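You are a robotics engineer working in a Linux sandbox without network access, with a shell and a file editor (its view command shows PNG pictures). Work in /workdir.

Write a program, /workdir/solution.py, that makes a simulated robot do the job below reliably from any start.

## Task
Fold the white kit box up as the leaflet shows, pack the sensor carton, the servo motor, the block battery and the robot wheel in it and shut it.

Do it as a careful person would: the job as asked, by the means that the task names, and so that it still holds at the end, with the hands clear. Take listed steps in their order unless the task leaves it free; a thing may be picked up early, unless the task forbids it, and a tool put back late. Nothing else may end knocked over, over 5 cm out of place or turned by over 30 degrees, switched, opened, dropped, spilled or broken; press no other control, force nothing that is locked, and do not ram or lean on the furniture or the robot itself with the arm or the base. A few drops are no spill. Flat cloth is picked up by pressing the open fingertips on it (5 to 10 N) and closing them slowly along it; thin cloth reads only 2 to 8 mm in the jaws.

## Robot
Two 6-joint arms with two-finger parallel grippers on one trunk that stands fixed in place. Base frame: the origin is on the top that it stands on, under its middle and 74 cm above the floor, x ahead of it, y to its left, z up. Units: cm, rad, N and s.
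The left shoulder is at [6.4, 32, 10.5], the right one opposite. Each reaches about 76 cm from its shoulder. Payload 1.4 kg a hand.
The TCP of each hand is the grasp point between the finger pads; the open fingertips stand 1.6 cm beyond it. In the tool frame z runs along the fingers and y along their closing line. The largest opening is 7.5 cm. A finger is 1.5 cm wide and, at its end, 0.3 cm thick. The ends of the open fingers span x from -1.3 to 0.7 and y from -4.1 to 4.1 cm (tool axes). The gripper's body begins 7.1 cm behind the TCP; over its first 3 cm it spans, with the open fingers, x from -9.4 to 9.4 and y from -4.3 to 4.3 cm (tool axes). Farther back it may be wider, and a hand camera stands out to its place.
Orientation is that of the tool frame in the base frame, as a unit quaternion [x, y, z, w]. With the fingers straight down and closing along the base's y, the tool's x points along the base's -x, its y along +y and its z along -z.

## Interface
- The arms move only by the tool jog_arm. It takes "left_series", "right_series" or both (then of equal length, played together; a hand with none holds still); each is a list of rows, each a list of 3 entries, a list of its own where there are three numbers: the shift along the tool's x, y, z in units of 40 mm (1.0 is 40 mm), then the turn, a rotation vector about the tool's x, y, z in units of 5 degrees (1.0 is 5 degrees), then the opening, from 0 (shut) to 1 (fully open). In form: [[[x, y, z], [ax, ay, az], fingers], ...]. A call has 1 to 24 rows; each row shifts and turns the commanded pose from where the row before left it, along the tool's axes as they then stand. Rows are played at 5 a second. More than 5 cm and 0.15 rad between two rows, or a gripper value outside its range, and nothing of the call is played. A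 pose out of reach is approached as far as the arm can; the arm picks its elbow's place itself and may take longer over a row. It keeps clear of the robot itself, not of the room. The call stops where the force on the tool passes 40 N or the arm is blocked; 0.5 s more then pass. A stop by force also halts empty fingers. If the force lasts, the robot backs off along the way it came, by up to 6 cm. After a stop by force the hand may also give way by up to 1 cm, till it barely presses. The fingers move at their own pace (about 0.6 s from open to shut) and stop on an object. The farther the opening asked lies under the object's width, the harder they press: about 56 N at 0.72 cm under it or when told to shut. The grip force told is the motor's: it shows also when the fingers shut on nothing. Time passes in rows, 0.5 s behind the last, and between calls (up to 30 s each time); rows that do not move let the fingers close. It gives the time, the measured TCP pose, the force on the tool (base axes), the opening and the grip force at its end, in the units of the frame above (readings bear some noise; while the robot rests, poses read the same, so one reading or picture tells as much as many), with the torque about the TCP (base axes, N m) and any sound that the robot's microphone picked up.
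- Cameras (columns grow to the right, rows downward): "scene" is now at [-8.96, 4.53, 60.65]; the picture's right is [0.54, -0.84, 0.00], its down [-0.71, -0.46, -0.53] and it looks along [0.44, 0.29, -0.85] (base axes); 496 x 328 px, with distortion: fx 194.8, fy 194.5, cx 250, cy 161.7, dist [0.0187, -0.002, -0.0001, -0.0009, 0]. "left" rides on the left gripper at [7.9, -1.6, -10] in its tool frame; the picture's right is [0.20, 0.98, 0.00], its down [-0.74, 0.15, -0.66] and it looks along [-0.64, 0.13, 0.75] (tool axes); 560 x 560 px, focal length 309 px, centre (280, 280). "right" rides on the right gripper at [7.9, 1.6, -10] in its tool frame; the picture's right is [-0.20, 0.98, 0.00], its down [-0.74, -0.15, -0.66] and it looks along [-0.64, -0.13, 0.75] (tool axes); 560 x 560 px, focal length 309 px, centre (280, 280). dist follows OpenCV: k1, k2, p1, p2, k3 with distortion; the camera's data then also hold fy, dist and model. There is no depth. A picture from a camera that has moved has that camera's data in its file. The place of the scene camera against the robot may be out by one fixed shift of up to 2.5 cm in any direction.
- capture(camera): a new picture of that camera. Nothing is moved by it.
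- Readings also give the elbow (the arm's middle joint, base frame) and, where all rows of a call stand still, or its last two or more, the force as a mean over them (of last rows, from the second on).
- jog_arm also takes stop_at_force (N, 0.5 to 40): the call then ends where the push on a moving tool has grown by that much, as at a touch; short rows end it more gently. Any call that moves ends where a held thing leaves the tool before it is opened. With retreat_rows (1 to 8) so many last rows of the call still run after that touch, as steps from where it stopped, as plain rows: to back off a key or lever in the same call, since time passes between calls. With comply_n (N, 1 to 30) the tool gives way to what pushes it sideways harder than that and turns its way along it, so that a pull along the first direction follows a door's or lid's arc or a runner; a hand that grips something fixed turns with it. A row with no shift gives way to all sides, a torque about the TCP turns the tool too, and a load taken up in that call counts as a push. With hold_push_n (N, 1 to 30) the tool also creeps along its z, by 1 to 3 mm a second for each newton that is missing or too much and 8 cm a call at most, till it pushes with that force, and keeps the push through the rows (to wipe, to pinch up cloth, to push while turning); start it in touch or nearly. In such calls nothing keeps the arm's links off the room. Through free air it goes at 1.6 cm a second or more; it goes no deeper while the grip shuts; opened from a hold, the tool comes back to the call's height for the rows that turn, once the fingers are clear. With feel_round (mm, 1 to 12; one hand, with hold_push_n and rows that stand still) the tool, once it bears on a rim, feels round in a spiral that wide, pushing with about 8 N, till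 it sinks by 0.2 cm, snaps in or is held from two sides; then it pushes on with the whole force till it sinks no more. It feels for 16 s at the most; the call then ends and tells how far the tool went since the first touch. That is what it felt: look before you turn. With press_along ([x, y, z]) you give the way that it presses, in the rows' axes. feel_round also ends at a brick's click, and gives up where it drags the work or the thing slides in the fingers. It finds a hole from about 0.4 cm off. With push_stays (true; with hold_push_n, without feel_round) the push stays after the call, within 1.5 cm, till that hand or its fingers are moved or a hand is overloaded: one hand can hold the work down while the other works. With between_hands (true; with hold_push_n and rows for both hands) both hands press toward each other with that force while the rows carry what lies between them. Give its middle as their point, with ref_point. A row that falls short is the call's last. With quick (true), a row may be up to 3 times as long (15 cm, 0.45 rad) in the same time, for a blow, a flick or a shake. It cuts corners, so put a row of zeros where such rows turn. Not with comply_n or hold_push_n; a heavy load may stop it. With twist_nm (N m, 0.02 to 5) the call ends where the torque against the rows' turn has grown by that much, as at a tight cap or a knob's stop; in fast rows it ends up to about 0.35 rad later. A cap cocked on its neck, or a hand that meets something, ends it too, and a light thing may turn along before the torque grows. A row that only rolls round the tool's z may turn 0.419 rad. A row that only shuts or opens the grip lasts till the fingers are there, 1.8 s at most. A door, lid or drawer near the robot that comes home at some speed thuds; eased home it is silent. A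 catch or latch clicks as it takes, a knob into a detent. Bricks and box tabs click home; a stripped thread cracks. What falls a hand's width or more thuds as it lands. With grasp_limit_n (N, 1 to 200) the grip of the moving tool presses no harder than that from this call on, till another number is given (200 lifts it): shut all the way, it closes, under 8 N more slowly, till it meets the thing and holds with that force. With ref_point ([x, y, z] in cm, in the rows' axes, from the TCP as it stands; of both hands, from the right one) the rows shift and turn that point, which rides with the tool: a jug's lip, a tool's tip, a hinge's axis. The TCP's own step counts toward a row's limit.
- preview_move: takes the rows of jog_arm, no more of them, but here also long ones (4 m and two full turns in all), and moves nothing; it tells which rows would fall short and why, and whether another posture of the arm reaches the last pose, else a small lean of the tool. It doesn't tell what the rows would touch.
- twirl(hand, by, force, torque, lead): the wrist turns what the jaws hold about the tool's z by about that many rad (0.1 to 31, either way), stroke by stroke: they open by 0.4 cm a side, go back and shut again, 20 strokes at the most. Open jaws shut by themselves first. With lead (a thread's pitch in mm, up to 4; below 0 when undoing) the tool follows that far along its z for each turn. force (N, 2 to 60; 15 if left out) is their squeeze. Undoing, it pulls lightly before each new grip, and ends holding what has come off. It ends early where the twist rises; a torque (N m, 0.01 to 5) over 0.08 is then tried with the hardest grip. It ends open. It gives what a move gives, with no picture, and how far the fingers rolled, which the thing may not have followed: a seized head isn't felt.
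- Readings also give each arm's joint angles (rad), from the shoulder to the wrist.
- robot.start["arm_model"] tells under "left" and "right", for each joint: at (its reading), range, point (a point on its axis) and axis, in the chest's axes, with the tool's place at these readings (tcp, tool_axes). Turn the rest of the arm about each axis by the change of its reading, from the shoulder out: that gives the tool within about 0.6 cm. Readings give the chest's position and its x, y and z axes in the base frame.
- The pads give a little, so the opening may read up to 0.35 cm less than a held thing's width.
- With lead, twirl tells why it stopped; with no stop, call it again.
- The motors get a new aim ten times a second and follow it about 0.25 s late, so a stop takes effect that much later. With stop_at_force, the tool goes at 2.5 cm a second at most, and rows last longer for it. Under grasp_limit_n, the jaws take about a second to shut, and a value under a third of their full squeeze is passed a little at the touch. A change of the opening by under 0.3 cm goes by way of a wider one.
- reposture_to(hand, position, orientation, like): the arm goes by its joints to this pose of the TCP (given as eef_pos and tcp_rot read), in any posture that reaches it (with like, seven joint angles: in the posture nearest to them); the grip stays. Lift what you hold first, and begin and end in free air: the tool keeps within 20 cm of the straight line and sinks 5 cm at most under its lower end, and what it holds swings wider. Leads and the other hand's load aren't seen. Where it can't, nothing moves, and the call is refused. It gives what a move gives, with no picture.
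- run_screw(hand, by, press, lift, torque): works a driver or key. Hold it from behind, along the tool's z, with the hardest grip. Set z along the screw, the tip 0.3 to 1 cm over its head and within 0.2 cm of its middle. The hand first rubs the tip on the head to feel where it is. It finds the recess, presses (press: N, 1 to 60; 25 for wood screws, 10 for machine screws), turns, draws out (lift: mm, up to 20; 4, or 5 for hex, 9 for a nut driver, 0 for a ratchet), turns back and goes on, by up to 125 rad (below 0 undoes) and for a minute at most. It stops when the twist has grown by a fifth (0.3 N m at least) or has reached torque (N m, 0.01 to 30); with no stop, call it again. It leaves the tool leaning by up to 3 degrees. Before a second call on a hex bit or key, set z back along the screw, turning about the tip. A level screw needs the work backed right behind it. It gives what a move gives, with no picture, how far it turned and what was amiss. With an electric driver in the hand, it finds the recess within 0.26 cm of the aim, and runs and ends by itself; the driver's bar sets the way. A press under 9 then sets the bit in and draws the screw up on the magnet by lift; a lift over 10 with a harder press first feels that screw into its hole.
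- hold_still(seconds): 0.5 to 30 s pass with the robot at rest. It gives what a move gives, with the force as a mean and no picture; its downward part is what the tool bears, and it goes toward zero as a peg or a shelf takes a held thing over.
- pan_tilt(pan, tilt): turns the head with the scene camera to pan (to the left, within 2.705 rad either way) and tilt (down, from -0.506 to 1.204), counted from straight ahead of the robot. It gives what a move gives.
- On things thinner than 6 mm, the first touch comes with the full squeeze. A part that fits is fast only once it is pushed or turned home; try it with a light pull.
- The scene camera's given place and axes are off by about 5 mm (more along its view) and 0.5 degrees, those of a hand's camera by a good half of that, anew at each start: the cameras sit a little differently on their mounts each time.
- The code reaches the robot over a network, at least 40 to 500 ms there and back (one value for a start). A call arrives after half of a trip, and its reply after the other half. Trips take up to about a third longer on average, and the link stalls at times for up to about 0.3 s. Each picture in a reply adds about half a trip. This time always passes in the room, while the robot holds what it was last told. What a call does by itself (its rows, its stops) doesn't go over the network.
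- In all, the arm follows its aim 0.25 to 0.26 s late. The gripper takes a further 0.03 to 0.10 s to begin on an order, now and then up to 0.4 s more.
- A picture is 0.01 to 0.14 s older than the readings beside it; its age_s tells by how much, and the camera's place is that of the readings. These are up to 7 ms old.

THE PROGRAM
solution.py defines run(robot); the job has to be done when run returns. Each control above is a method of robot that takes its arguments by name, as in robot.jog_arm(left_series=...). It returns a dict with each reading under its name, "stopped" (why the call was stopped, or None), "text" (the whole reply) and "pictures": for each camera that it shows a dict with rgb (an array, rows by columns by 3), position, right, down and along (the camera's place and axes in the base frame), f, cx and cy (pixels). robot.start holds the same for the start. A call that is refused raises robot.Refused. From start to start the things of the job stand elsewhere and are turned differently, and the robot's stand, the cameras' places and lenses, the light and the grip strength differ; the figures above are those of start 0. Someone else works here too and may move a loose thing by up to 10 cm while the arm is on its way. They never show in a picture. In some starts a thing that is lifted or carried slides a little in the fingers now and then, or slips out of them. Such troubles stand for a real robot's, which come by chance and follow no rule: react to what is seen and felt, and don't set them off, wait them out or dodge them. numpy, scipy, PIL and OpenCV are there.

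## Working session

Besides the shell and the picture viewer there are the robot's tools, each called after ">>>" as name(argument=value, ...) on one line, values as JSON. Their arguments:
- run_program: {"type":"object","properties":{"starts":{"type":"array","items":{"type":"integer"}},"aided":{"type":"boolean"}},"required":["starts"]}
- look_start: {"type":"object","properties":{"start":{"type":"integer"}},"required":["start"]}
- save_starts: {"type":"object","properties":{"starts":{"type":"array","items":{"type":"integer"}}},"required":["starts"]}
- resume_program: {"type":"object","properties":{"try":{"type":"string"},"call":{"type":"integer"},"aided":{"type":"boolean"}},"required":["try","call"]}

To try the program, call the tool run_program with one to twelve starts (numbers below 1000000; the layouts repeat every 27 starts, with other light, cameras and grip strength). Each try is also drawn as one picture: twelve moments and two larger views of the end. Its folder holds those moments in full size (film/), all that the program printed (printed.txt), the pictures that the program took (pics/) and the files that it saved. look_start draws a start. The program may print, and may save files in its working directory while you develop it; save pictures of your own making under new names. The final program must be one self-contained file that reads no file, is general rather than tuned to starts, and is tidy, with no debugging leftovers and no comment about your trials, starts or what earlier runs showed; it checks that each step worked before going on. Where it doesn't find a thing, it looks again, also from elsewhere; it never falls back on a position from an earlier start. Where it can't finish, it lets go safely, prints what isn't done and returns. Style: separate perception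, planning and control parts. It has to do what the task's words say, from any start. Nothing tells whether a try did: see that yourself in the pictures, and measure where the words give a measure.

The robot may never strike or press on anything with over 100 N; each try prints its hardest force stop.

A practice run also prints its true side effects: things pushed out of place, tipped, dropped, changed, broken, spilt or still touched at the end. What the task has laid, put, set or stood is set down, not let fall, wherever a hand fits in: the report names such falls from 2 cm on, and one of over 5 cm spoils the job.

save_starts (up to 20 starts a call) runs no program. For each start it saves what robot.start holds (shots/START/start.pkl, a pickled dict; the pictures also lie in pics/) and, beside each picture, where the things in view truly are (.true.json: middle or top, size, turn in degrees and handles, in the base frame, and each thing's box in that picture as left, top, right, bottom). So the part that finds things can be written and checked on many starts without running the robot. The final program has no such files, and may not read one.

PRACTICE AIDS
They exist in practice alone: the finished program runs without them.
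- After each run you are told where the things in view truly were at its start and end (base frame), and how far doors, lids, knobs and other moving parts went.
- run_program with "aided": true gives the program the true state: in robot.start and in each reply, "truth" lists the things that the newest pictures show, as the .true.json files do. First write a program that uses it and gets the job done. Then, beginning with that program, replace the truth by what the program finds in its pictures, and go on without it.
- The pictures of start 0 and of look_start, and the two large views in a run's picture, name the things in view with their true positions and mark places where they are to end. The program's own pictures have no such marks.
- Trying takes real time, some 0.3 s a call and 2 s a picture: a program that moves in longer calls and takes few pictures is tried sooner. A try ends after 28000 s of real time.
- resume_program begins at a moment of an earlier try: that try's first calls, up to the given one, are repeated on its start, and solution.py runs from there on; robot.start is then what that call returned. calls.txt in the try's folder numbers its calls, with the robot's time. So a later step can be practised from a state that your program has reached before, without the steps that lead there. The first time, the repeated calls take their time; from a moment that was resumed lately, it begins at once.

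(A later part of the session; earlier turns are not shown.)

```bash
cd /workdir && tools/o.sh 045 54 | tail -32; echo; tools/o.sh 045 57 1330 1600 | head -40; ls runs/045_start54 runs/045_start54/film
```

```text
== Square ('side', 1) t542 
ready t558 [1.5 l S+ 1 0] 
left t569 [-2.1 2 12.9] F[-0 -0 1.] S+=85
== Square ('side', -1) t569 
ready t577 [1.5 l S- 1 0] 
left t588 [-2.9 -4.7 14.9] F[-0 1 1.] S-=83
== FrontRoll front wall t588 
 ! left hand out of reach row 10 (row 10: the arm would meet the robot's body; short by 1.9 cm and 0.07 rad)
BLOCKED the left hand does not reach there t597 box [29.9, 7.6] 69.0
 ! left hand out of reach row 1 (row 1: the arm would meet the robot's body; short by 0.3 cm and 0.0 rad)
== move front wall t606 box [28.5, 10.1] 69.0
goal [22 0 290.02] 1.0 49 t606 
 look l False 44 0.41 S+84~1(79) be+90~1(77)
BLOCKED the box is not where it was t632 S+=79 be+=77 box [32.1, 17.5] 52.0
== move front wall t637 
goal [30 6 300.02] 0.8 52 t637 
BLOCKED the box has moved t662 BW=5 fe-=87 be-=40 box [32.0, 17.4] 51.0
 look l False 130 0.28 BW0~0(5) S-82~1(59) be-40~1(14)
 look l False 176 0.14 BW0~0(10) S-82~1(58) be-40~1(-31)
refind [43.83 29.15 320.49] 0.26 t676 BW=10 LID=2 S-=58 be-=-32 box [36.7, 32.7, 6.6] 94.0 t23
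refind [28.62 6.48 265.96] 0.21 t688 BW=8 LID=0 be-=1 box [46.5, 42.1, 15.5] 80.0 t33
 look l False 73 0.17 BW0~0(7) S-82~1(62) be-40~1(-13)
refind [40.03 14.57 276.4 ] 0.27 t697 S-=62 be-=-13 box [34.6, 33.5, 4.3] 111.0 t14
refind [36.59 25.81 377.02] 0.22 t707 S-=55 be-=1 box [46.8, 41.5, 15.0] 78.0 t34
 look r False 240 0.14 BW0~0(7) be-40~1(1)
refind [28.75 6.19 289.09] 0.24 t717 box [46.9, 41.6, 15.2] 78.0 t34
refind [28.58 8.8 265.83] 0.21 t730 box [46.9, 41.6, 15.3] 78.0 t34
 look r False 142 0.05 BW0~0(7) be-40~1(1)
refind [29.54 7.24 348.77] 0.26 t739 box [46.9, 41.6, 15.4] 78.0 t34
refind [28.44 6.72 265.49] 0.20 t751 box [46.9, 41.7, 15.5] 78.0 t35
Not done: fold the box up, pack the parts, shut the lid (the box does not show as it should).
end t751 est [30.8 17.7 322.5]

ready t1348 [2.3 r 45 8 0] hold [-13.5 0 ] lean 15 box [14.0, -7.1] -119.0
bent t1354 [-20.8 0.4 0.4] F[3 -3 -14.] FL=172
held t1367 [-20.8 0.4 0.4] F[3 -3 -13.] 
left t1376 [-24.9 3 9.8] F[0 -0 -2.] FL=104
== move back wall t1376 
goal [28 -14 70.01] 1.8 7 t1376 
BLOCKED no free way for the left arm t1393 box [14.0, -7.0] -119.0
== move back wall t1412 
goal [28 -14 70.01] 1.8 7 t1412 
ready t1441 [1.1 r S- 1 -15] 
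slid t1454 [-10.4 -1.4 13.9] F[0 -1 6.] box [28.9, -14.1] 160.0 t0 est [27.6 -14.3 430.6]
== LidLift back wall t1454 
ready t1477 [1.1 r -1 -25 -55] hold [2 5.] lean 30 box [28.9, -14.2] 160.0
bent t1481 [-12.5 -7.3 9.9] F[2 1 5.] w0.29 BW=49 LID=3
left t1487 [-15.2 -3.2 12.5] F[0 1 3.] BW=16 LID=-1 box [29.0, -14.2] 160.0
== LidSwing back wall t1487 
ready t1514 [1.0 r 135 0 30 0] hold [2 5.] lean 15 box [29.0, -14.1] 160.0
bent t1520 [-5.2 -0.1 11.7] F[2 -1 -1.] BW=91 LID=14 box [29.1, -14.1] 161.0
held t1527 [-5.1 -0.1 11.7] F[2 -1 -1.] box [29.1, -14.0] 161.0
left t1530 [-21.9 0.1 12.1] F[-3 -0 4.] BW=46 LID=1
BLOCKED no free way for the right arm t1530 
BLOCKED no free way for the right arm t1545 box [29.1, -14.0] 161.0
BLOCKED no free way for the right arm t1551 
BLOCKED no free way for the right arm t1557 
BLOCKED no free way for the right arm t1566 
BLOCKED no free way for the right arm t1572 
BLOCKED no free way for the right arm t1577 
BLOCKED no free way for the right arm t1584 
BLOCKED no free way for the right arm t1589 
BLOCKED no free way for the right arm t1596 
runs/045_start54:
calls.txt
film
film.png
log.pkl
out.txt
pics
printed.txt
solution.py
states.pkl

runs/045_start54/film:
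00_0s.png
01_37s.png
02_93s.png
03_133s.png
04_238s.png
05_383s.png
06_584s.png
07_685s.png
08_705s.png
09_724s.png
10_746s.png
11_756s.png
```

```bash
cd /workdir && cat tools/selfcol.py tools/fits.py tools/showfit.py tools/mont.py tools/scan.py
```

```text
import sys,re,glob; sys.path.insert(0,'/workdir/tools')
from lib import *
def cmd_paths(log):
    """commanded joint poses for each row of each jog call"""
    aim={h:(np.array(log[0][2][h+'_eef_pos']),Rotation.from_quat(log[0][2][h+'_tcp_rot']).as_matrix()) for h in HANDS}; op={h:7.5 for h in HANDS}; prev=log[0][2]
    for i,(n,k,r) in enumerate(log):
        if n!='jog_arm': continue
        N=max(len(k.get(h+'_series',[])) for h in HANDS); rows=[]
        for j in range(N):
            for h in HANDS:
                if h+'_series' in k:
                    s,w,o=k[h+'_series'][j]; p,R=aim[h]; aim[h]=(p+R@np.array(s)*4,R@from_rotvec(np.radians(5)*np.array(w))); op[h]=o*7.5
            rows.append({h:(inverse(h,*aim[h])[0],op[h]) for h in HANDS})
        msg={h:r[key] for h in HANDS for key in r if key.startswith(h) and 'out of reach' in key}
        meas={h:(np.array(r[h+'_eef_pos']),Rotation.from_quat(r[h+'_tcp_rot']).as_matrix()) for h in HANDS}
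        yield i,rows,msg,r,k,meas
        for h in HANDS:
            if r['stopped'] or h in msg: aim[h]=meas[h]
NAMES=['f%d'%(i//2) for i in range(20)]+['h%d'%i for i in range(11)]+['w0','w1']+['fa%d'%i for i in range(6)]+['ua%d'%i for i in range(5)]
if __name__=='__main__':
  for run in sys.argv[1:]:
    log,_=load(run); seen=0
    for i,rows,msg,r,k,meas in cmd_paths(log):
        for h,m in msg.items():
            j=int(re.search(r'row (\d+)',m)[1])-1; row=rows[j]
            a=arm_balls(h,*row[h]); b=arm_balls(OTHER[h],*row[OTHER[h]]); D=np.linalg.norm(a[0][:,None]-b[0],axis=2)-a[1][:,None]-b[1]; u,v=np.unravel_index(D.argmin(),D.shape)
            mast=np.linalg.norm(a[0][:,:2],axis=1)-MAST_RADIUS-a[1]
            if j>0 or 0: print(run[4:],i,h[0],j+1,len(rows),re.sub(r'.*would meet (the )?','',m)[:32],'mut %.1f %s/%s'%(D.min(),NAMES[u],NAMES[v]),'mast %.1f %s'%(mast.min(),NAMES[mast.argmin()]),a[0][mast.argmin()].round(0),'body %.1f'%body_clearance(h,*a))
# replays the recorded looks: errors of the hinges that were in doubt
import sys; sys.path.insert(0,'/workdir/tools')
from lib import *
import os
def cases():
    if os.path.exists('/tmp/cases.pkl'): return pickle.load(open('/tmp/cases.pkl','rb'))
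    out=[]
    for run in sorted(glob.glob('/workdir/runs/04[013]_*')+glob.glob('/workdir/runs/04[5-9]_*')+glob.glob('/workdir/runs/05*')):
        if not os.path.exists(run+'/states.pkl'): continue
        log,st=load(run.split('/')[-1])
        for i,hand,before,T in st.get('looks',[]):
            E=pickle.loads(before); r=log[i][2]
            if max(E['angle_spread'].values())<2.9: continue
            rd=[x[2] for x in log[:i] if 'left_eef_pos' in x[2]][-1]; now={t['name'].replace('white kit box ',''):t for t in r.get('truth',[])}
            out.append(dict(id=(run[-11:].split('/')[-1],i),hand=hand,E=E,pic=r['pictures'][hand],rd={k:v for k,v in rd.items() if k not in('pictures','truth')},T=dict(T),fresh={k for k,v in TRUE.items() if v in now}))
    pickle.dump(out,open('/tmp/cases.pkl','wb')); return out
def setup(c):
    E=Estimate(); vars(E).update(copy.deepcopy(c['E'])); rd=c['rd']; hand=c['hand']; v=View(c['pic'])
    q={h:inverse(h,np.array(rd[h+'_eef_pos']),Rotation.from_quat(rd[h+'_tcp_rot']).as_matrix())[0] for h in HANDS}
    E.correct(v,hand,q[hand]); hide_own_hand(v,*E.true_pose(hand,q[hand]),rd[hand+'_gripper_width']); hide_robot(v,[arm_balls(OTHER[hand],q[OTHER[hand]],rd[OTHER[hand]+'_gripper_width'])])
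    if 'former' not in c['E']: E.former.update({k:0. for k in ('back wall','lid')+LID_EDGES})
    return E,v,hand,q[hand]
def one(k):
    c=C[k]; E,v,hand,q=setup(c); wide=[n for n in HINGES if E.angle_spread[n]>2.9]; A0=dict(E.angles); t=time.time(); ok=E.fit_box(v,hand,q)
    return k,ok,[(n,A0[n],E.angles[n],E.angle_spread[n],c['T'][n]) for n in HINGES if n in c['fresh'] and (n in wide or abs(E.angles[n]-A0[n])>5)],time.time()-t,E.last_fit and E.last_fit.support
if __name__=='__main__':
    C=cases(); import multiprocessing as mp
    R=mp.Pool(2).map(one,[k for k in range(len(C)) if not(119<=k<=153 or 202<k<=207 or 247<k<=259)]); print(np.percentile([r[4] for r in R if r[1]],(2,10,50)),len(R),'fails',[(k,s and round(float(s),2)) for k,ok,_,_,s in R if not ok],'t %.2f'%np.mean([r[3] for r in R]))
    G=collections.defaultdict(list)
    for k,ok,rows,*_ in R:
        for n,a0,a,s,t in rows:
            if ok: G[SHORT[n].rstrip('+-')].append((k,a0,a,s,t))
    for n,g in G.items():
        g=np.array(g); e=g[:,2]-g[:,4]; bad=g[abs(e)>np.maximum(5,2.5*g[:,3])]
        print('%-3s n%d med%+.1f mad%.1f unsure%d bad%d:'%(n,len(g),np.median(e),np.median(abs(e)),(g[:,3]>3).sum(),len(bad)),' '.join('#%d %.0f>%.0f(%.0f)'%(k,a0,a,t) for k,a0,a,s,t in bad[:7]))
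import sys; sys.path.insert(0,'/workdir/tools')
from fits import *
from mont import mont
C=cases(); ims=[]; ks=list(map(int,sys.argv[1:]))
for k in ks:
    E,v,hand,q=setup(C[k]); E.fit_box(v,hand,q); f=E.last_fit; im=v.rgb[...,::-1].copy(); b=brown_lines(v); im[b>.5]=(255,128,0); e=f.edges
    for p,c,d in zip(e.cut_pixels,e.cut,e.darkens): cv2.circle(im,tuple(int(a) for a in p),1+int(c>.4),(0,0,255) if c>.4 else (0,255,255) if d else (0,255,0),-1)
    ims.append(im[:400]); print(k,C[k]['id'],' '.join('%s%.0f(%.0f)'%(SHORT[n],f.angles[n],a) for n,a in C[k]['T'].items() if abs(a-f.angles[n])>5))
mont(ims,'view/m.png',4,.62,[str(k) for k in ks])
import sys, cv2, numpy as np
def mont(files,out,cols=3,scale=1.0,labels=None):
    ims=[cv2.imread(f) if isinstance(f,str) else f for f in files]
    ims=[cv2.resize(i,None,fx=scale,fy=scale,interpolation=cv2.INTER_CUBIC if scale>1 else cv2.INTER_AREA) for i in ims]
    h=max(i.shape[0] for i in ims); w=max(i.shape[1] for i in ims)
    rows=(len(ims)+cols-1)//cols
    M=np.zeros((rows*h,cols*w,3),np.uint8)
    for k,i in enumerate(ims):
        r,c=divmod(k,cols); M[r*h:r*h+i.shape[0],c*w:c*w+i.shape[1]]=i
        lab=labels[k] if labels else (files[k][-28:] if isinstance(files[k],str) else str(k))
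        cv2.putText(M,lab,(c*w+3,r*h+14),0,0.45,(0,255,255),1)
    cv2.imwrite(out,M)
if __name__=='__main__':
    mont(sys.argv[4:],sys.argv[1],int(sys.argv[2]),float(sys.argv[3]))
import sys; sys.path.insert(0,'/workdir/tools')
from lib import *
from mont import mont
RUNS=sorted(glob.glob('/workdir/runs/044_*'))+['/workdir/runs/041_start%d'%s for s in (3,4,5,6,10,12,22,23)]
def scans(run,n=7):
    log=pickle.load(open(run+'/log.pkl','rb')); out=[]; T={}
    for name,k,r in log:
        if name not in('start','pan_tilt','capture'): break
        for t in r.get('truth',[]): T[t['name']]=t
        if 'left_eef_pos' in r: rd=r
        if name!='start' and 'scene' in r.get('pictures',{}):
            v=View(r['pictures']['scene'])
            for h in HANDS:
                q=inverse(h,np.array(rd[h+'_eef_pos']),Rotation.from_quat(rd[h+'_tcp_rot']).as_matrix())[0]; v.hide_balls(*arm_balls(h,q,7.5))
            out.append(v)
    return out,T
```

```bash
cd /workdir && python3 - <<'E'
import sys; sys.path.insert(0,'tools')
from lib import *
log,st=load('045_start54')
idx=[i for i,(n,k,r) in enumerate(log) if 'time' in r and 586<r['time']<668]
show(log,st,idx)
E
python3 tools/selfcol.py 045_start54 045_start55 045_start57 045_start64 045_start65 045_start67 045_start69 045_start73 045_start74 045_start75 045_start79; python3 tools/mont.py view/m.png 2 0.8 runs/045_start54/film/06_584s.png runs/045_start54/film/07_685s.png
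```

```text
244 jog t587.8  l n3 tip[-2.87 -4.67 14.86] F[ 3. -1.  2.] w0.02 g41  
246 jog t593.0  l n4 tip[-4.24 -0.04  5.92] F[ 3. -2.  2.] w0.02 g40  
248 jog t596.8  l n10 tip[-5.06 -0.2  -0.33] F[-2. -1. 21.] w0.02 g40  
249 jog t597.7  l n12 tip[-5.05 -0.19 -0.33] F[-4. -1. 21.] w0.02 g40  
250 jog t600.8  l n12 tip[-8.7   3.43  0.54] F[-1.  1. -3.] w0.02 g40  
251 jog t602.5  l n5 tip[-8.31  3.23  2.09] F[ 0.  0. -3.] w0.02 g41  
252 jog t605.8  r n9 tip[ 9.97 -5.93 12.25] F[-2. -1.  0.] w0.00 g40  
254 pan t611.2  l n0 tip[-6.    1.33  2.17] F[-1. -0. -1.] w0.02 g40 r n0 tip[12.28 -7.72 12.23] F[-1. -1. -0.] w0.00 g40  
256 jog t629.9  r n9 tip[ 22.64 -37.43  19.11] F[-0.  1.  0.] w0.00 g40  
257 jog t631.8  l n6 tip[-5.23 11.35  2.71] F[-3.  0. -0.] w4.00 g0  
259 jog t636.8  l n4 tip[-4.95  4.12  6.8 ] F[ 4. -0. -0.] w0.03 g43  
261 pan t643.1  l n0 tip[-1.22 -4.65  6.86] F[ 0. -0. -1.] w0.03 g43 r n0 tip[ 37.23 -36.45  19.09] F[1. 0. 1.] w0.00 g40  
263 jog t662.4  l n3 tip[-6.79 -6.56  3.48] F[-0. -2.  2.] w3.99 g0  
265 jog t667.7  l n4 tip[-7.24  0.27 13.21] F[-0. -1. -4.] w0.23 g55  
start54 161 r 4 14 other arm; short by 0.6 cm and 0 mut 2.7 w0/fa5 mast 9.6 h1 [16. -2. 21.] body 9.6
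start54 248 l 10 10 robot's body; short by 1.9 cm an mut 32.4 w0/ua3 mast 12.0 w0 [19.  8. 15.] body 3.5
```

```bash
cd /workdir && python3 - <<'E'
import sys; sys.path.insert(0,'tools')
from selfcol import *
log,st=load('045_start54')
for i,rows,msg,r,k,meas in cmd_paths(log):
    if i in(246,248,249,250,251,257):
        print(i,msg, 'meas',inverse('left',*meas['left'])[0], r['left_joint angles'])
        for row in rows[-3:]:
            q,o=row['left']; c,rad=arm_balls('left',q,o); D=np.linalg.norm(c[:-11,None]-c[-11:],axis=2)-rad[:-11,None]-rad[-11:]
            print('  ',q,forward('left',q)[0],'body %.1f'%body_clearance('left',c,rad),'own',[(NAMES[u],NAMES[len(NAMES)-11+v],D[u,v].round(1)) for u,v in zip(*np.unravel_index(np.argsort(D.ravel())[:60],D.shape)) if NAMES[u][0]!='w' and v>1][:3], 'low',NAMES[(c[:,2]-rad).argmin()],(c[:,2]-rad).min().round(1))
E
```

```text
246 {} meas [ 1.05 -0.39  2.43  0.42  2.    0.51] [1.047, -0.389, 0.0, 2.433, 0.422, 1.997, 0.506]
   [ 1.03 -0.12  1.95  0.87  1.92  0.66] [24.93  5.01 13.24] body 7.4 own [('h7', 'fa2', np.float64(7.3)), ('h6', 'fa2', np.float64(11.4)), ('h7', 'fa3', np.float64(12.0))] low ua4 6.7
   [ 1.03 -0.26  2.19  0.64  1.96  0.58] [24.84  6.41 10.96] body 8.3 own [('h7', 'fa2', np.float64(8.3)), ('h6', 'fa2', np.float64(12.5)), ('h7', 'fa3', np.float64(13.1))] low ua4 6.7
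   [ 1.04 -0.39  2.43  0.41  2.    0.5 ] [24.59  8.11  8.54] body 7.7 own [('h7', 'fa2', np.float64(9.0)), ('h10', 'ua4', np.float64(10.9)), ('h9', 'ua4', np.float64(12.5))] low ua4 6.7
248 {'left': "row 10 (row 10: the arm would meet the robot's body; short by 1.9 cm and 0.07 rad)"} meas [ 1.06 -0.28  2.62  0.16  1.98  0.53] [1.059, -0.284, 0.0, 2.618, 0.164, 1.981, 0.529]
   [ 1.05 -0.23  2.67  0.27  1.95  0.53] [20.92 12.29 -1.74] body 5.5 own [('h10', 'ua4', np.float64(8.7)), ('h9', 'ua4', np.float64(9.0)), ('h7', 'fa2', np.float64(9.4))] low f0 -3.2
   [ 1.05 -0.21  2.69  0.32  1.93  0.53] [19.67 13.78 -2.81] body 4.5 own [('h10', 'ua4', np.float64(7.7)), ('h9', 'ua4', np.float64(8.0)), ('h8', 'ua4', np.float64(9.2))] low f0 -4.3
   [ 1.05 -0.2   2.7   0.36  1.91  0.53] [18.4  15.33 -3.73] body 3.5 own [('h10', 'ua4', np.float64(6.7)), ('h9', 'ua4', np.float64(7.0)), ('h8', 'ua4', np.float64(8.1))] low f0 -5.3
249 {'left': "row 1 (row 1: the arm would meet the robot's body; short by 0.3 cm and 0.0 rad)"} meas [ 1.06 -0.28  2.62  0.16  1.98  0.53] [1.058, -0.284, 0.0, 2.618, 0.164, 1.979, 0.529]
   [ 1.05 -0.41  2.41  0.48  1.98  0.52] [23.7   8.43  8.86] body 7.1 own [('h7', 'fa2', np.float64(8.8)), ('h10', 'ua4', np.float64(10.3)), ('h9', 'ua4', np.float64(12.0))] low ua4 6.7
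   [ 1.05 -0.42  2.38  0.52  1.98  0.52] [23.69  8.45  9.76] body 7.1 own [('h7', 'fa2', np.float64(8.7)), ('h10', 'ua4', np.float64(10.3)), ('h9', 'ua4', np.float64(12.2))] low ua4 6.7
   [ 1.05 -0.42  2.35  0.56  1.98  0.52] [23.67  8.47 10.65] body 7.2 own [('h7', 'fa2', np.float64(8.6)), ('h10', 'ua4', np.float64(10.4)), ('h10', 'ua3', np.float64(12.5))] low ua4 6.7
250 {} meas [ 1.02 -0.28  2.49  0.56  1.96  0.51] [1.023, -0.283, 0.0, 2.489, 0.557, 1.962, 0.51]
   [ 1.04 -0.35  2.51  0.31  2.    0.51] [24.55  8.07  5.96] body 8.0 own [('h7', 'fa2', np.float64(9.3)), ('h10', 'ua4', np.float64(11.2)), ('h9', 'ua4', np.float64(12.2))] low f0 4.6
   [ 1.04 -0.37  2.47  0.37  2.    0.51] [24.57  8.06  7.21] body 7.8 own [('h7', 'fa2', np.float64(9.1)), ('h10', 'ua4', np.float64(11.0)), ('h9', 'ua4', np.float64(12.4))] low f0 5.9
   [ 1.04 -0.39  2.42  0.43  1.99  0.51] [24.64  8.04  8.92] body 7.8 own [('h7', 'fa2', np.float64(9.0)), ('h10', 'ua4', np.float64(11.0)), ('h9', 'ua4', np.float64(12.7))] low ua4 6.7
251 {} meas [ 1.02 -0.28  2.42  0.63  1.95  0.5 ] [1.016, -0.283, 0.0, 2.421, 0.632, 1.955, 0.497]
   [ 1.04 -0.39  2.42  0.43  1.99  0.51] [24.64  8.04  8.92] body 7.8 own [('h7', 'fa2', np.float64(9.0)), ('h10', 'ua4', np.float64(11.0)), ('h9', 'ua4', np.float64(12.7))] low ua4 6.7
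   [ 1.04 -0.4   2.39  0.47  1.99  0.51] [24.67  8.09  9.79] body 7.8 own [('h7', 'fa2', np.float64(8.8)), ('h10', 'ua4', np.float64(11.0)), ('h9', 'ua4', np.float64(12.8))] low ua4 6.7
   [ 1.03 -0.41  2.36  0.51  1.99  0.5 ] [24.69  8.14 10.66] body 7.8 own [('h7', 'fa2', np.float64(8.7)), ('h10', 'ua4', np.float64(11.0)), ('h9', 'ua4', np.float64(13.1))] low ua4 6.7
257 {} meas [0.45 0.28 1.91 1.17 1.71 0.05] [0.456, 0.281, 0.0, 1.906, 1.166, 1.707, 0.047]
   [ 0.65 -0.04  1.99  0.93  1.71  0.2 ] [29.1  14.13  9.05] body 8.0 own [('h7', 'fa2', np.float64(7.1)), ('h10', 'ua3', np.float64(10.2)), ('h9', 'fa2', np.float64(10.8))] low ua4 6.7
   [0.55 0.06 1.9  1.04 1.63 0.13] [29.89 15.78  8.9 ] body 8.5 own [('h7', 'fa2', np.float64(6.6)), ('h9', 'fa2', np.float64(9.6)), ('h8', 'fa2', np.float64(9.9))] low ua4 6.7
   [0.46 0.15 1.8  1.14 1.56 0.05] [30.59 17.44  8.84] body 8.7 own [('h7', 'fa2', np.float64(6.0)), ('h9', 'fa2', np.float64(8.4)), ('h8', 'fa2', np.float64(9.0))] low ua4 6.7
```

View /workdir/view/m.png

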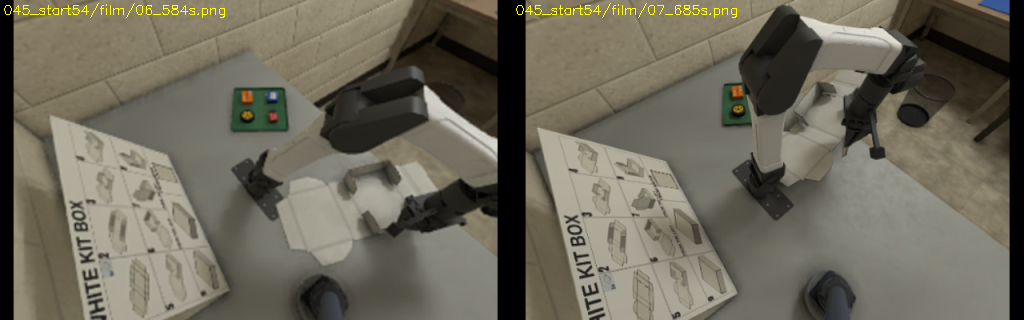

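```bash
cd /workdir && cat > /tmp/aim.py <<'E'
import sys; sys.path.insert(0,'tools')
from selfcol import *
for run in ('045_start65','045_start55','045_start54'):
    log,st=load(run); rows_=[]
    for i,rows,msg,r,k,meas in cmd_paths(log):
        if r['stopped'] or msg: 
            print(i,'stop',r['stopped'],msg)
        for h in HANDS:
            if h+'_series' not in k: continue
            aim=rows[-1][h][0]; q=inverse(h,*meas[h])[0]; J=jacobian(h,q,meas[h][0])
            tau=J[:3].T@np.array(r[h+'_ft_force'])/100+J[3:].T@np.array(r[h+'_wrist_torque'])
            rec=q-tau/JOINT_STIFFNESS
            rows_.append(np.r_[i,np.degrees(aim-q),np.degrees(aim-rec),np.linalg.norm(forward(h,aim)[0]-meas[h][0]),np.linalg.norm(forward(h,aim)[0]-forward(h,rec)[0])])
            if run.endswith('54') and 247<=i<=251: print(i,h,forward(h,rec)[0],forward(h,aim)[0])
    a=np.array(rows_); a=a[a[:,0]<(245 if run.endswith('54') else 9999)]
    print(run,len(a),'raw rms',a[:,1:7].std(0),'rec mean',a[:,7:13].mean(0),'rec rms',a[:,7:13].std(0),'tcp raw',np.percentile(a[:,13],(50,90,99)),'rec',np.percentile(a[:,14],(50,90,99)))
E
python3 /tmp/aim.py
python3 - <<'E'
import sys; sys.path.insert(0,'/workdir/tools')
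from selfcol import *
import os
for run in sorted(glob.glob('/workdir/runs/0[2-4]*')):
    if not os.path.exists(run+'/states.pkl') or not os.path.exists(run+'/out.txt') or "robot's body" not in open(run+'/out.txt').read(): continue
    log,_=load(run.split('/')[-1])
    for i,rows,msg,r,k,meas in cmd_paths(log):
        for h,m in msg.items():
            if "robot's body" not in m: continue
            j=int(re.search(r'row (\d+)',m)[1])-1
            if j==0: continue
            c,rad=arm_balls(h,*rows[j][h]); rel=c[:-11]-shoulder(h)*[1,1,0]; d=np.linalg.norm(rel[:,:2],axis=1)-rad[:-11]; u=d.argmin(); mast=np.linalg.norm(c[:,:2],axis=1)-rad; v=mast.argmin()
            print(run[-11:],i,h[0],m[-32:],'foot',NAMES[u],rel[u].round(0),'%.1f'%d[u],'mast',NAMES[v],c[v].round(0),'%.1f'%mast[v],'body %.1f'%body_clearance(h,c,rad))
        if any("robot's body" in m for m in msg.values()): break
E
```

```text
343 stop stopped in row 8 (right hand): the held thing left the tool; the commanded pose is now the measured one {}
045_start65 602 raw rms [0.81 1.89 1.62 2.45 3.68 1.07] rec mean [-0.23 -0.15 -0.57  0.71 -0.76  0.01] rec rms [0.56 0.96 0.83 2.88 1.62 0.65] tcp raw [0.83 4.67 9.73] rec [1.32 2.54 4.01]
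045_start55 549 raw rms [0.69 1.65 1.38 2.54 3.46 0.96] rec mean [-0.14  0.07  0.16  0.03 -0.05  0.03] rec rms [0.38 0.75 0.61 3.1  0.91 0.61] tcp raw [0.6  5.04 9.08] rec [1.06 2.59 3.94]
161 stop None {'right': 'row 4 (row 4: the arm would meet the other arm; short by 0.6 cm and 0.052 rad)'}
248 stop None {'left': "row 10 (row 10: the arm would meet the robot's body; short by 1.9 cm and 0.07 rad)"}
248 left [18.95 14.86 -3.16] [18.4  15.33 -3.73]
249 stop None {'left': "row 1 (row 1: the arm would meet the robot's body; short by 0.3 cm and 0.0 rad)"}
249 left [19.51 14.3  -2.9 ] [23.67  8.47 10.65]
250 left [22.63 10.91  3.87] [24.64  8.04  8.92]
251 left [22.14 12.08  4.73] [24.69  8.14 10.66]
045_start54 179 raw rms [2.29 1.5  1.61 2.79 2.45 4.14] rec mean [-0.12  0.32 -0.27  0.62  0.13  0.22] rec rms [2.25 0.75 0.95 3.64 0.94 4.11] tcp raw [0.63 4.07 8.47] rec [1.11 3.15 5.39]
040_start22 134 l ; short by 1.2 cm and 0.035 rad) foot h10 [ 14. -37.  11.] 37.8 mast fa3 [ 9. -0. 27.] 5.4 body -0.9
041_start22 106 l ; short by 1.8 cm and 0.052 rad) foot h10 [ 15. -40.   8.] 40.5 mast fa5 [ 9.  7. 26.] 5.4 body -1.7
/041_start6 373 l ; short by 1.8 cm and 0.052 rad) foot h10 [ 18. -42.  10.] 42.9 mast fa5 [ 9.  8. 27.] 5.7 body -0.7
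045_start54 248 l y; short by 1.9 cm and 0.07 rad) foot h10 [  1. -12.   3.] 9.5 mast w0 [19.  8. 15.] 16.5 body 3.5
```

```bash
cd /workdir && cat > /tmp/aim2.py <<'E'
import sys; sys.path.insert(0,'tools')
from selfcol import *
log,st=load('045_start54')
aim={h:(np.array(log[0][2][h+'_eef_pos']),Rotation.from_quat(log[0][2][h+'_tcp_rot']).as_matrix()) for h in HANDS}
for i,(n,k,r) in enumerate(log):
    if n!='jog_arm': continue
    msg={h:r[key] for h in HANDS for key in r if key.startswith(h) and 'out of reach' in key}
    for h in HANDS:
        rows=k.get(h+'_series',[])
        share=1; last=len(rows)
        if h in msg:
            last=int(re.search(r'row (\d+)',msg[h])[1]); share=1-float(re.search(r'short by ([\d.]+)',msg[h])[1])/(4*np.linalg.norm(rows[last-1][0])); print('share',share, r['text'][-600:] if i==161 else '')
        for j,(s,w,o) in enumerate(rows[:last]):
            f=share if j==last-1 else 1; p,R=aim[h]; aim[h]=(p+f*R@np.array(s)*4,R@from_rotvec(f*np.radians(5)*np.array(w)))
        if rows and (157<i<170 or 246<i<260): print(i,h,len(rows),r['time'],aim[h][0],np.array(r[h+'_eef_pos']),np.degrees(to_rotvec(aim[h][1]@Rotation.from_quat(r[h+'_tcp_rot']).as_matrix().T)),r[h+'_ft_force'])
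E
python3 /tmp/aim2.py; tools/o.sh 045 54 330 420
cat > /tmp/r57.py <<'E'
import sys; sys.path.insert(0,'tools')
from lib import *
log,st=load('045_start57')
i=[i for i,(n,k,r) in enumerate(log) if 'time' in r and r['time']<1531][-1]
E=estimate_at(st,i); r=log[i][2]; print({SHORT[k]:round(v) for k,v in E.angles.items()},E.x[36:])
q={h:inverse(h,np.array(r[h+'_eef_pos']),Rotation.from_quat(r[h+'_tcp_rot']).as_matrix())[0] for h in HANDS}
room=Room(E); b=arm_balls('right',q['right'],0.); o=arm_balls('left',q['left'],0.)
print(q, room.fixed_clearance(*b),body_clearance('right',*b),room.box_clearance(*b,raised_panels([E.angles])),mutual_clearance(b,o))
print(forward('right',q['right']),forward('left',q['left'])[0])
t=time.time(); print(room.route('right',q['right'],PARKED,0.,o),time.time()-t)
show(log,st,range(i-4,i+8))
E
python3 /tmp/r57.py
```

```text
158 right 1 378.6 [18.31 -7.16  3.48] [18.14 -7.71  2.97] [ 1.61  0.11 -0.26] [0.6, 0.6, -0.7]
159 right 20 383.3 [26.84 -7.32  2.85] [26.77 -6.41  2.8 ] [-1.16  0.19 -0.4 ] [1.0, 3.8, 0.7]
160 right 10 386.0 [21.06 -2.05  9.68] [20.97 -2.12  9.01] [ 0.64 -0.52 -0.21] [-0.3, -1.5, -2.2]
share 0.5751685209102687 rot: [0.958, -0.282, 0.054, -0.031]
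right_ft_force: [-1.4, -1.0, 0.0]
right_wrist_torque: [-0.02, -0.04, 0.02]
right_gripper_width: 0.0
right_gripper_force: 37.9
right_joint angles: [1.155, 0.11, 0.0, 1.724, 1.232, 1.67, -1.417]
right_elbow: [7.98, -25.49, 36.76]
right hand out of reach, approached as far as the arm can: row 4 (row 4: the arm would meet the other arm; short by 0.6 cm and 0.052 rad)
right joints allow a turn about the tool's z of: [0.0, -0.524]
chest position: [0.01, 0.01, 10.51]
chest axes: [[1.0, 0.0, 0.0002], [0.0, 1.0, 0.0], [-0.0002, 0.0, 1.0]]
head pan, tilt: [0.935, 1.0]
161 right 14 388.4 [24.05 -3.91 13.08] [24.04 -3.84 12.65] [ 0.77  0.36 -0.67] [-1.4, -1.0, 0.0]
163 right 19 396.7 [ 35.5  -33.26  21.44] [ 35.17 -33.24  20.64] [ 0.33 -1.9  -0.68] [-1.0, 1.3, -3.4]
164 left 7 398.8 [35.35 -1.3   8.14] [35.06 -1.36  7.42] [-0.25 -0.65  0.05] [-1.3, 0.8, -1.7]
165 left 13 402.1 [21.35  1.08  8.93] [21.14  1.15  8.75] [-0.56 -0.84 -0.11] [2.3, -3.0, 1.2]
167 left 8 405.7 [18.11  6.83 -2.29] [20.21  1.24  2.55] [13.4   7.04  1.29] [-1.4, 1.6, 16.5]
168 right 7 407.8 [ 38.78 -12.51   7.97] [ 38.86 -12.75   8.31] [0.32 0.61 0.11] [-3.5, -2.0, 0.5]
share 0.13841681650196447 
248 left 10 596.8 [19.5  13.99 -2.94] [23.48  8.24  2.13] [13.69 11.01 -0.61] [-2.0, 0.0, 20.9]
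share 0.3084915145290009 
249 left 12 597.7 [19.45 14.07 -3.04] [23.49  8.24  2.13] [13.85 10.99 -0.56] [-3.6, 0.5, 21.0]
250 left 12 600.8 [21.85 12.26  3.16] [21.7  12.57  2.8 ] [-0.25  0.53 -0.36] [-0.9, 1.8, -3.2]
251 left 5 602.5 [22.22 11.95  4.84] [22.02 12.26  4.36] [-0.56  0.27 -0.11] [0.3, -0.1, -3.0]
252 right 9 605.8 [37.27 -2.03 13.47] [37.07 -2.39 13.49] [ 0.44 -0.28  0.88] [-2.2, -0.1, 0.3]
256 right 9 629.9 [ 34.76 -33.47  20.79] [ 35.28 -33.18  20.69] [-0.38  0.71 -0.98] [0.2, 0.8, 0.2]
257 left 6 631.8 [27.98 21.49  4.19] [27.97 21.51  4.13] [0.02 1.24 0.29] [-2.9, 1.2, -0.4]
259 left 4 636.8 [25.24 14.14  9.05] [24.92 14.2   8.49] [-0.07 -0.72 -0.17] [3.5, -1.4, -0.4]
ready t340 [1.0 r 1 -5 1.6] 
lifted t351 [12.8 1.6 1.7] F[-6 0 -20.] w5.16 [14.9 1.7 3.1] [10.7 1.5 0.2] g7 WT=10 IW=37 box [30.9, 0.1] -101.0
left t356 [9.1 3.5 8.5] F[-0 -0 0.] WT=1 IW=13 box [31.1, 0.0] -101.0
== EarFold ('front ear', 1) t356 
ready t379 [2.5 r 0 [5 0.]] hold [-4 0.] lean 30 
bent t383 [2.7 7.6 0.7] F[-1 1 -1.] S+=77 fe+=172
 ! right hand out of reach row 4 (row 4: the arm would meet the other arm; short by 0.6 cm and 0.052 rad)
left t388 [5.9 5.3 10.5] F[0 0 0.] fe+=89
== EarFold ('back ear', 1) t388 
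ready t413 [2.2 r -15 [-10 0.]] hold [9 0.] lean 30 
bent t418 [-2.1 7.5 1.4] F[-1 2 -2.] S+=73 be+=172
{'FW': 89, 'WT': 89, 'IW': 88, 'BW': 45, 'LID': 3, 'FL': 104, 'S+': 89, 'fe+': 91, 'be+': 84, 'W+': 104, 'S-': 89, 'fe-': 91, 'be-': 90, 'W-': 103} [ 27.82 -14.12   7.52]
{'left': array([1.05, 0.6 , 1.48, 0.78, 1.48, 0.72]), 'right': array([-0.88, -0.11,  2.04,  1.46,  1.14,  0.16])} 6.3999999999999995 4.448606894597958 1.5029082800600237 19.17988950856851
(array([ 21.11, -36.34,  13.27]), array([[-0.49,  0.85,  0.18],
       [ 0.81,  0.38,  0.44],
       [ 0.3 ,  0.36, -0.88]])) [ 24.58 -11.02   2.06]
None 0.6883325576782227
587 jog t1513.2  r n1 tip[-23.36  -0.03   1.93] F[ 1. -0.  1.] w0.00 g38  
588 jog t1514.2  r n1 tip[-23.36  -0.03   1.93] F[ 0. -0.  1.] w0.00 g39  
589 jog t1520.0  r n24 tip[-5.17 -0.08 11.68] F[-3.  2. -0.] w0.00 g39  
590 hol t1526.8  l n0 tip[ 2.47  4.83 -0.31] F[-1.  2. 23.] w0.00 g39 r n0 tip[-5.15 -0.1  11.72] F[-3.  2. -1.] w0.00 g39  
591 jog t1529.8  r n11 tip[-21.71  -0.08  12.08] F[ 3.  2. -2.] w0.00 g39  
592 capture {'camera': 'right'}
593 jog t1542.3  l n12 tip[2.16 4.68 6.39] F[-0. -1. -2.] w0.00 g38  
594 jog t1544.7  l n3 tip[-3.76  4.24 16.39] F[ 6.  7. -5.] w0.00 g38  
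595 capture {'camera': 'left'}
596 jog t1551.3  l n8 tip[-0.48  7.56 10.36] F[-2. -2. -0.] w0.00 g39  
597 capture {'camera': 'left'}
598 jog t1557.0  l n3 tip[ 7.43  0.18 11.71] F[-1.  1. -1.] w0.00 g38  
```

```bash
cd /workdir && grep -H "look . False" runs/045_*/out.txt | cut -c10-150 | grep -v start54 | awk -F: '{c[$1]++; if (c[$1]<=5) print}'; grep -h "look . True" runs/045_*/out.txt | wc -l;  grep -H "look . True" runs/045_start{55,75,74,73,64}/out.txt | cut -c14-130 | sed 's/.out.txt://; s/look //; s/True //' | awk 'NR%2==0' | head -70
```

```text
start55/out.txt:  look l False 133 0.56 WT90~3(84) IW90~3(96) S-84~1(90) S+84~1(89) be+90~1(74)
start55/out.txt:  look r False 106 0.56 WT89~1(78) IW89~1(101) FL103~1(99)
start57/out.txt:  look r False 147 0.56 be+84~2(-50)
start57/out.txt:  look r False 138 0.59 be+84~2(-50)
start57/out.txt:  look r False 139 0.59 be+84~2(-50)
start57/out.txt:  look r False 113 0.56 IW89~4(100) WT90~4(79)
start65/out.txt:  look r False 26 0.32 WT90~1(82) BW90~3(46) LID88~8(4) be+87~1(-34) fe+96~1(-71)
start65/out.txt:  look r False 60 0.01 WT90~1(82) BW90~3(40) LID88~8(3) be+87~1(-34) fe+96~1(-71)
start65/out.txt:  look l False 63 0.03 BW90~3(40) LID88~8(3) be+87~1(-34) fe+96~1(-71)
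start65/out.txt:  look l False 57 0.04 WT90~1(82) IW90~1(97) BW90~3(40) LID88~8(3) be+87~1(-34) fe+96~1(-71)
start67/out.txt:  look l False 122 0.59 fe-0~0(-27) be-0~0(-27)
start67/out.txt:  look l False 190 0.60 be-0~0(-27)
start67/out.txt:  look l False 97 0.56 fe-0~0(-27) be-0~0(-27)
start69/out.txt:  look l False 70 0.57 fe-0~0(-39) be-0~0(-39) WT6~2(2) IW8~2(12)
start74/out.txt:  look l False 132 0.58 
start75/out.txt:  look l False 161 0.57 WT90~3(83) IW90~3(96) S-82~1(89) S+84~1(89)
start75/out.txt:  look l False 182 0.58 WT90~3(83) IW90~3(96) S-82~1(89) S+84~1(89)
start75/out.txt:  look l False 152 0.11 WT90~3(83) S-82~1(89) S+84~1(89)
start75/out.txt:  look r False 125 0.25 WT90~3(83) IW90~3(96) S-82~1(89) S+84~1(89)
start75/out.txt:  look r False 185 0.42 WT90~3(83) IW90~3(96) S-82~1(89)
305
t55  l 204 0.65 WT96~7(84) S-84~1(90) S+85~1(89)
t55  r 125 0.84 S+85~1(89)
t55  l 177 0.84 WT92~6(83)
t55  l 163 0.86 WT92~6(83)
t55  r 108 0.72 IW92~5(96)
t55  l 177 0.89 WT89~2(83)
t55  r 145 0.69 WT89~1(83) IW89~1(96)
t55  r 193 0.71 WT89~1(83)
t55  r 101 0.82 WT89~1(83)
t55  l 103 0.90 WT89~1(83) IW89~1(96)
t55  l 111 0.84 WT89~1(83) IW89~1(96)
t55  r 172 0.78 WT89~1(79) IW89~1(100) LID7~1(11)
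t55  r 171 0.66 WT89~1(78) IW89~1(101) BW7~1(3)
t55  r 185 0.63 WT89~1(78) IW89~1(101) FL103~1(99) be+78~1(85)
t55  r 182 0.75 WT89~1(78) IW89~1(101) FL103~1(99)
t55  r 117 0.72 WT89~1(78) IW89~1(101) FL102~1(99)
t55  l 85 0.82 WT89~1(78) IW89~1(101) S-86~1(90) be+85~1(89)
t75  r 193 0.98 IW6~6(11)
t75  l 149 0.82 WT4~3(1)
t75  r 209 0.94 WT7~6(1) IW6~6(11)
t75  l 73 0.94 WT6~4(1) IW7~4(11)
t75  l 121 0.70 WT7~3(1)
t75  r 83 0.98 WT6~2(1)
t75  l 165 0.78 WT6~1(1) IW7~1(11)
t75  l 93 0.65 WT5~1(1) IW6~1(11)
t73  l 94 0.95 WT4~6(1)
t73  l 132 0.91 WT4~4(1)
t64  r 128 0.81 be-0~0(-32)
t64  r 92 0.71 fe-0~0(-32) be-0~0(-32)
t64  r 94 0.65 fe-0~0(-32) be-0~0(-32)
t64  r 114 0.79 fe-0~0(-32) be-0~0(-32)
t64  l 151 0.93 fe-0~0(-31) be-0~0(-32)
t64  r 96 0.70 fe-0~0(-31) be-0~0(-31)
t64  l 146 0.74 be-0~0(-31)
t64  r 172 0.84 be-0~0(-31)
```

```bash
cd /workdir && grep -h "out of reach" runs/*/out.txt runs/*/printed.txt 2>/dev/null | grep -v "^Not done" | sed -E 's/[0-9]+\.[0-9]+/N/g; s/(left|right) hand//' | sed -E 's/row [0-9]+:/row K:/g' | cut -c1-200 | sed -E 's/row [0-9]+ \(/row K (/' | sort | uniq -c | sort -rn | head -12; grep -h "BLOCKED" runs/04*/out.txt | sed -E 's/[0-9]+(\.[0-9]+)?/N/g; s/ tN.*//' | cut -c1-110 | sort | uniq -c | sort -rn | head -14; tools/o.sh 045 79 | grep -v "look" | head -75 | cut -c1-120
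```

```text
     78   !  out of reach, approached as far as the arm can row K (row K: the arm would meet the other arm; short by N cm and N rad)
     58   !  out of reach, approached as far as the arm can row K (row K: the arm would meet the robot's body; short by N cm and N rad)
      8 <run_path>.Blocked:  out of reach, approached as far as the arm can
      8   !  out of reach, approached as far as the arm can row K (row K: joint 4 at its end (1 is at the shoulder); short by N cm and N rad)
      2 BLOCKED  out of reach, approached as far as the arm can
      1 dict_keys(['stopped', 'text', 'time', 'left_eef_pos', 'left_tcp_rot', 'left_ft_force', 'left_wrist_torque', 'left_gripper_width', 'left_gripper_force', 'left_joint angles', 'left_elbow', 'right_eef_po
      1 BLOCKED  out of reach, approached as far as the arm can t273 
      1  out of reach, approached as far as the arm can: row K (row K: joint 4 at its end (1 is at the shoulder); short by N cm and N rad)
      1   !  out of reach, approached as far as the arm can row K (row K: the arm can't take that pose from this posture; short by N cm and N rad)
      1   !  out of reach, approached as far as the arm can row K (row K: joint 6 at its end (1 is at the shoulder); short by N cm and N rad)
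     47 BLOCKED no free way for the right arm
     40 BLOCKED the left hand does not reach there
     13 BLOCKED no free way for the left arm
     11 BLOCKED stopped in row N (right hand): the force on the tool passed its limit at N N (t
     10 BLOCKED the box is not where it was
      7 BLOCKED the hands do not reach it
      3 BLOCKED the right hand does not reach there
      2 BLOCKED the servo motor is not between the fingers
      2 BLOCKED stopped in row N (right hand): the held thing left the tool; the commanded pose
      1 BLOCKED the box has moved
room [40 40 70 54.] box [17.3 -18.51 315.4 ] 0.64 tray [38.65 7.82] 0.89 leaflet [-27.21 2.72] 0.46 t0 
== EdgeLift ('side', 1) t82 box [16.9, -19.2] 44.0
ready t90 [0.5 r -1 -10 3.5] 
lifted t100 [-4.1 8.5 0.9] F[-1 -5 -17.] w5.14 [-3.9 6.2 -0.2] [-4.2 10.8 2 ] g0 box [17.1, -19.0] 45.0
left t104 [-6.3 11 11.4] F[-0 -0 -0.] box [16.9, -19.2] 45.0
== EdgeLift ('side', 1) t104 
ready t114 [0.5 r 1 10 -3.5] 
lifted t123 [3.7 8.7 1 ] F[2 -6 -18.] w5.44 [3.8 11.2 2.1] [3.6 6.3 -0.1] g10 S+=35 box [16.8, -19.2] 43.0
left t128 [7.3 9.7 13 ] F[1 -1 1.] S+=12 box [16.6, -19.3] 43.0
== Overbend ('side', 1) t128 
ready t144 [1.6 l 45 18 -30] hold [4 0.] lean 15 
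bent t153 [1.6 6.1 2 ] F[3 -8 -12.] fe+=-8 S+=139 be+=-8
held t175 [1.6 5.9 1.8] F[2 -7 -11.] fe+=-24 S+=145 be+=-24 box [16.5, -19.4] 43.0
left t180 [-9 14 5.8] F[-1 2 2.] fe+=-11 S+=86 be+=-11
== move ('side', -1) t180 
goal [22 -16 120.01] 3.2 16 t180 
ready t212 [1.1 r S+ 1 15] box [16.6, -19.3] 43.0
slid t224 [1.7 7.7 13.6] F[0 -0 2.] S+=84 be+=-22 box [22.4, -21.2] 125.0 t0 est [21.9 -20.9 394.9]
ready t236 [0.8 l S+ -1 30] 
slid t244 [5.8 6.2 9.9] F[1 1 3.] be+=-67 box [23.3, -20.7] 142.0 t0 est [23 -20.1 413 ]
ready t254 [-0.2 l S+ -1 30] be+=-65 box [23.3, -20.6] 142.0
slid t262 [1.8 6.9 11.3] F[1 0 2.] S+=86 be+=-60 box [24.6, -21.4] 167.0 t0 est [24.3 -21.2 438.2]
BLOCKED the hands do not reach it t262 
== move ('side', -1) t266 
goal [22 -16 120.01] 3.2 16 t266 
BLOCKED the hands do not reach it t266 
== move ('side', -1) t288 
goal [22 -16 120.01] 3.2 16 t288 
BLOCKED the hands do not reach it t288 
== move ('side', -1) t310 
goal [22 -16 120.01] 3.2 16 t310 
BLOCKED the hands do not reach it t310 
== move ('side', -1) t332 
goal [22 -16 120.01] 3.2 16 t332 
BLOCKED the hands do not reach it t332 
== move ('side', -1) t353 
goal [22 -16 120.01] 3.2 16 t353 
BLOCKED the hands do not reach it t353 
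Not done: fold the box up, pack the parts, shut the lid (the side is out of reach).
end t378 est [24.3 -21.2 437.9]
```

```bash
cd /workdir && cp -r src /tmp/src_045 && python3 - <<'E'
import sys; sys.path.insert(0,'tools')
from ed import *
# --- control: a call ends at a row that falls short, and the commanded pose stays where it got to
cut('src/d_control.py',"            self.clicks += str(self.reading.get('heard')).count('click')\n            for hand, path in part.items():","    def wait(self, seconds):","""            self.clicks += str(self.reading.get('heard')).count('click')
            stopped, short = self.reading['stopped'], re.search(r'out of reach.*?row (\\d+).*?short by ([\\d.]+) cm and ([\\d.]+) rad', self.reading['text'])
            for hand, path in part.items():
                self.aim[hand], self.opening[hand] = self.got_to(hand, path, *map(float, short.groups())) if short else path[-1]
            held = {hand: [(self.aim[hand], self.opening[hand])] for hand in HANDS}
            if stopped:
                self.aim = {hand: self.joints(hand) for hand in HANDS}
            slipped = re.search(r'row (\\d+).*left the tool', stopped or '')
            if slipped and not self.carrying:
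                return self.play({**held, **{hand: path[i + int(slipped[1]) - 1:] for hand, path in fine.items()}})
            if slipped:
                self.carrying.clear()
            if stopped or short:
                self.goal.update({hand: self.joints(hand) for hand in (HANDS if stopped else part)})
                raise Blocked(stopped or 'the arm does not reach there')

    def got_to(self, hand, path, row, distance, angle):
        \"\"\"The aim and the opening that are left when a call ends at a row that falls short by so much.\"\"\"
        before, (q, opening) = ([self.aim[hand]] + [q for q, _ in path])[int(row) - 1], path[int(row) - 1]
        (a, R), (b, S) = forward(hand, before), forward(hand, q)
        missing = (distance + 15 * angle) / (np.linalg.norm(b - a) + 15 * np.linalg.norm(to_rotvec(R.T @ S)) + 1e-6)
        return q + min(missing, 1) * (before - q), opening

""")
# --- planning: the plates under the arms, and a second way to find routes
sub('src/c_plan.py',"""    return np.min([(np.linalg.norm(centres[..., :2], axis=-1) - MAST_RADIUS - np.minimum(radii, 4.4)).min(-1),
                   mutual_clearance(hand_balls, upper_arm), (np.minimum(*feet) - radii[:own]).min(-1)], 0)""",
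"""    feet += [np.linalg.norm(np.maximum((centres[..., :own, :] - shoulder(hand) * [1, 1, 0]) * [1, -SIDE[hand], 1] - FOOT_PLATE, 0), axis=-1) - 0.5]
    return np.min([(np.linalg.norm(centres[..., :2], axis=-1) - MAST_RADIUS - np.minimum(radii, 4.4)).min(-1),
                   mutual_clearance(hand_balls, upper_arm), (np.min(feet, 0) - radii[:own]).min(-1)], 0)""")
sub('src/c_plan.py',"np.maximum((centres[..., :own, :] - shoulder(hand) * [1, 1, 0]) * [1, -SIDE[hand], 1] - FOOT_PLATE, 0)","np.maximum(abs(centres[..., :own, :] - shoulder(hand) * [1, 1, 0]) - FOOT_PLATE, 0)")
sub('src/c_plan.py',"MAST_RADIUS, FOOT_RADIUS = 4.5, 7.5","MAST_RADIUS, FOOT_RADIUS, FOOT_PLATE = 4.5, 7.5, np.array([4, 10.5, 2])")
sub('src/c_plan.py',"for count, spread in ((120, 0.3), (400, 0.6), (400, 0.25)):","for count, spread in ((120, 0.3), (400, 0.45)):")
sub('src/c_plan.py',"""                    return [q[i] for i in path[-2::-1]]
        return None
""","""                    return [q[i] for i in path[-2::-1]]
        return self.explore(start, goal, free)

    def explore(self, start, goal, free):
        \"\"\"A way out of a tight spot, found by growing a tree of short free moves from both ends; or None.\"\"\"
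        trees = [[start]], [[goal]]
        for k in range(1600):
            tree, other = trees[k % 2], trees[1 - k % 2]
            q = tree[self.rng.integers(len(tree))][-1] + self.rng.normal(0, self.rng.choice([0.08, 0.2, 0.4]), 6)
            q = np.clip(q, JOINT_MIN + 0.06, JOINT_MAX - 0.06)
            branch, mate = (ways[np.linalg.norm([way[-1] - q for way in ways], axis=1).argmin()] for ways in (tree, other))
            if free(branch[-1], q):
                tree.append(branch + [q])
                if free(q, mate[-1]):
                    rest, way = (tree[-1] + mate[::-1])[::1 - 2 * (k % 2)], []
                    while len(rest) > 1:
                        rest = rest[next((i for i in range(len(rest) - 1, 1, -1) if free(rest[0], rest[i])), 1):]
                        way.append(rest[0])
                    return way
        return None
""")
E
python3 /tmp/r57.py | head -9; python3 - <<'E'
import sys,re; sys.path.insert(0,'/workdir/tools')
from lib import *
log,st=load('045_start54')
for i in(161,248,249): print(re.search(r'out of reach.*?row (\d+).*?short by ([\d.]+) cm and ([\d.]+) rad', log[i][2]['text']).groups())
# joint-limit shortfalls: does the call end there?
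for run in sorted(glob.glob('/workdir/runs/0*')):
    try: t=open(run+'/out.txt').read()
    except: continue
    if 'at its end' in t or "can't take" in t:
        try: log=pickle.load(open(run+'/log.pkl','rb'))
        except: continue
        for i,(n,k,r) in enumerate(log):
            m=[v for kk,v in r.items() if 'out of reach' in kk]
            if m and 'meet' not in m[0]: print(run[-11:],i,m[0][:60],[len(v) for v in k.values() if isinstance(v,list)],r['time']-[x[2]['time'] for x in log[:i] if 'time' in x[2]][-1])
E
grep -n "text" mim/*.py | head
```

```text
{'FW': 89, 'WT': 89, 'IW': 88, 'BW': 45, 'LID': 3, 'FL': 104, 'S+': 89, 'fe+': 91, 'be+': 84, 'W+': 104, 'S-': 89, 'fe-': 91, 'be-': 90, 'W-': 103} [ 27.82 -14.12   7.52]
{'left': array([1.05, 0.6 , 1.48, 0.78, 1.48, 0.72]), 'right': array([-0.88, -0.11,  2.04,  1.46,  1.14,  0.16])} 6.3999999999999995 4.448606894597958 1.5029082800600237 19.17988950856851
(array([ 21.11, -36.34,  13.27]), array([[-0.49,  0.85,  0.18],
       [ 0.81,  0.38,  0.44],
       [ 0.3 ,  0.36, -0.88]])) [ 24.58 -11.02   2.06]
None 7.636805295944214
587 jog t1513.2  r n1 tip[-23.36  -0.03   1.93] F[ 1. -0.  1.] w0.00 g38  
588 jog t1514.2  r n1 tip[-23.36  -0.03   1.93] F[ 0. -0.  1.] w0.00 g39  
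589 jog t1520.0  r n24 tip[-5.17 -0.08 11.68] F[-3.  2. -0.] w0.00 g39  
('4', '0.6', '0.052')
('10', '1.9', '0.07')
('1', '0.3', '0.0')
039_start23 125 row 9 (row 9: joint 4 at its end (1 is at the shoulder); sho [11] 3.3000000000000114
039_start33 77 row 12 (row 12: joint 4 at its end (1 is at the shoulder); s [12] 3.1999999999999886
039_start33 136 row 12 (row 12: joint 4 at its end (1 is at the shoulder); s [12] 3.099999999999966
041_start12 373 row 1 (row 1: the arm can't take that pose from this posture [6] 1.5
/042_start5 1 row 1 (row 1: joint 4 at its end (1 is at the shoulder); sho [14] 1.099999999999909
mim/sim.py:106:        r={'time':round(s.d.time,1),'stopped':stopped,'pictures':{},'text':''}
```

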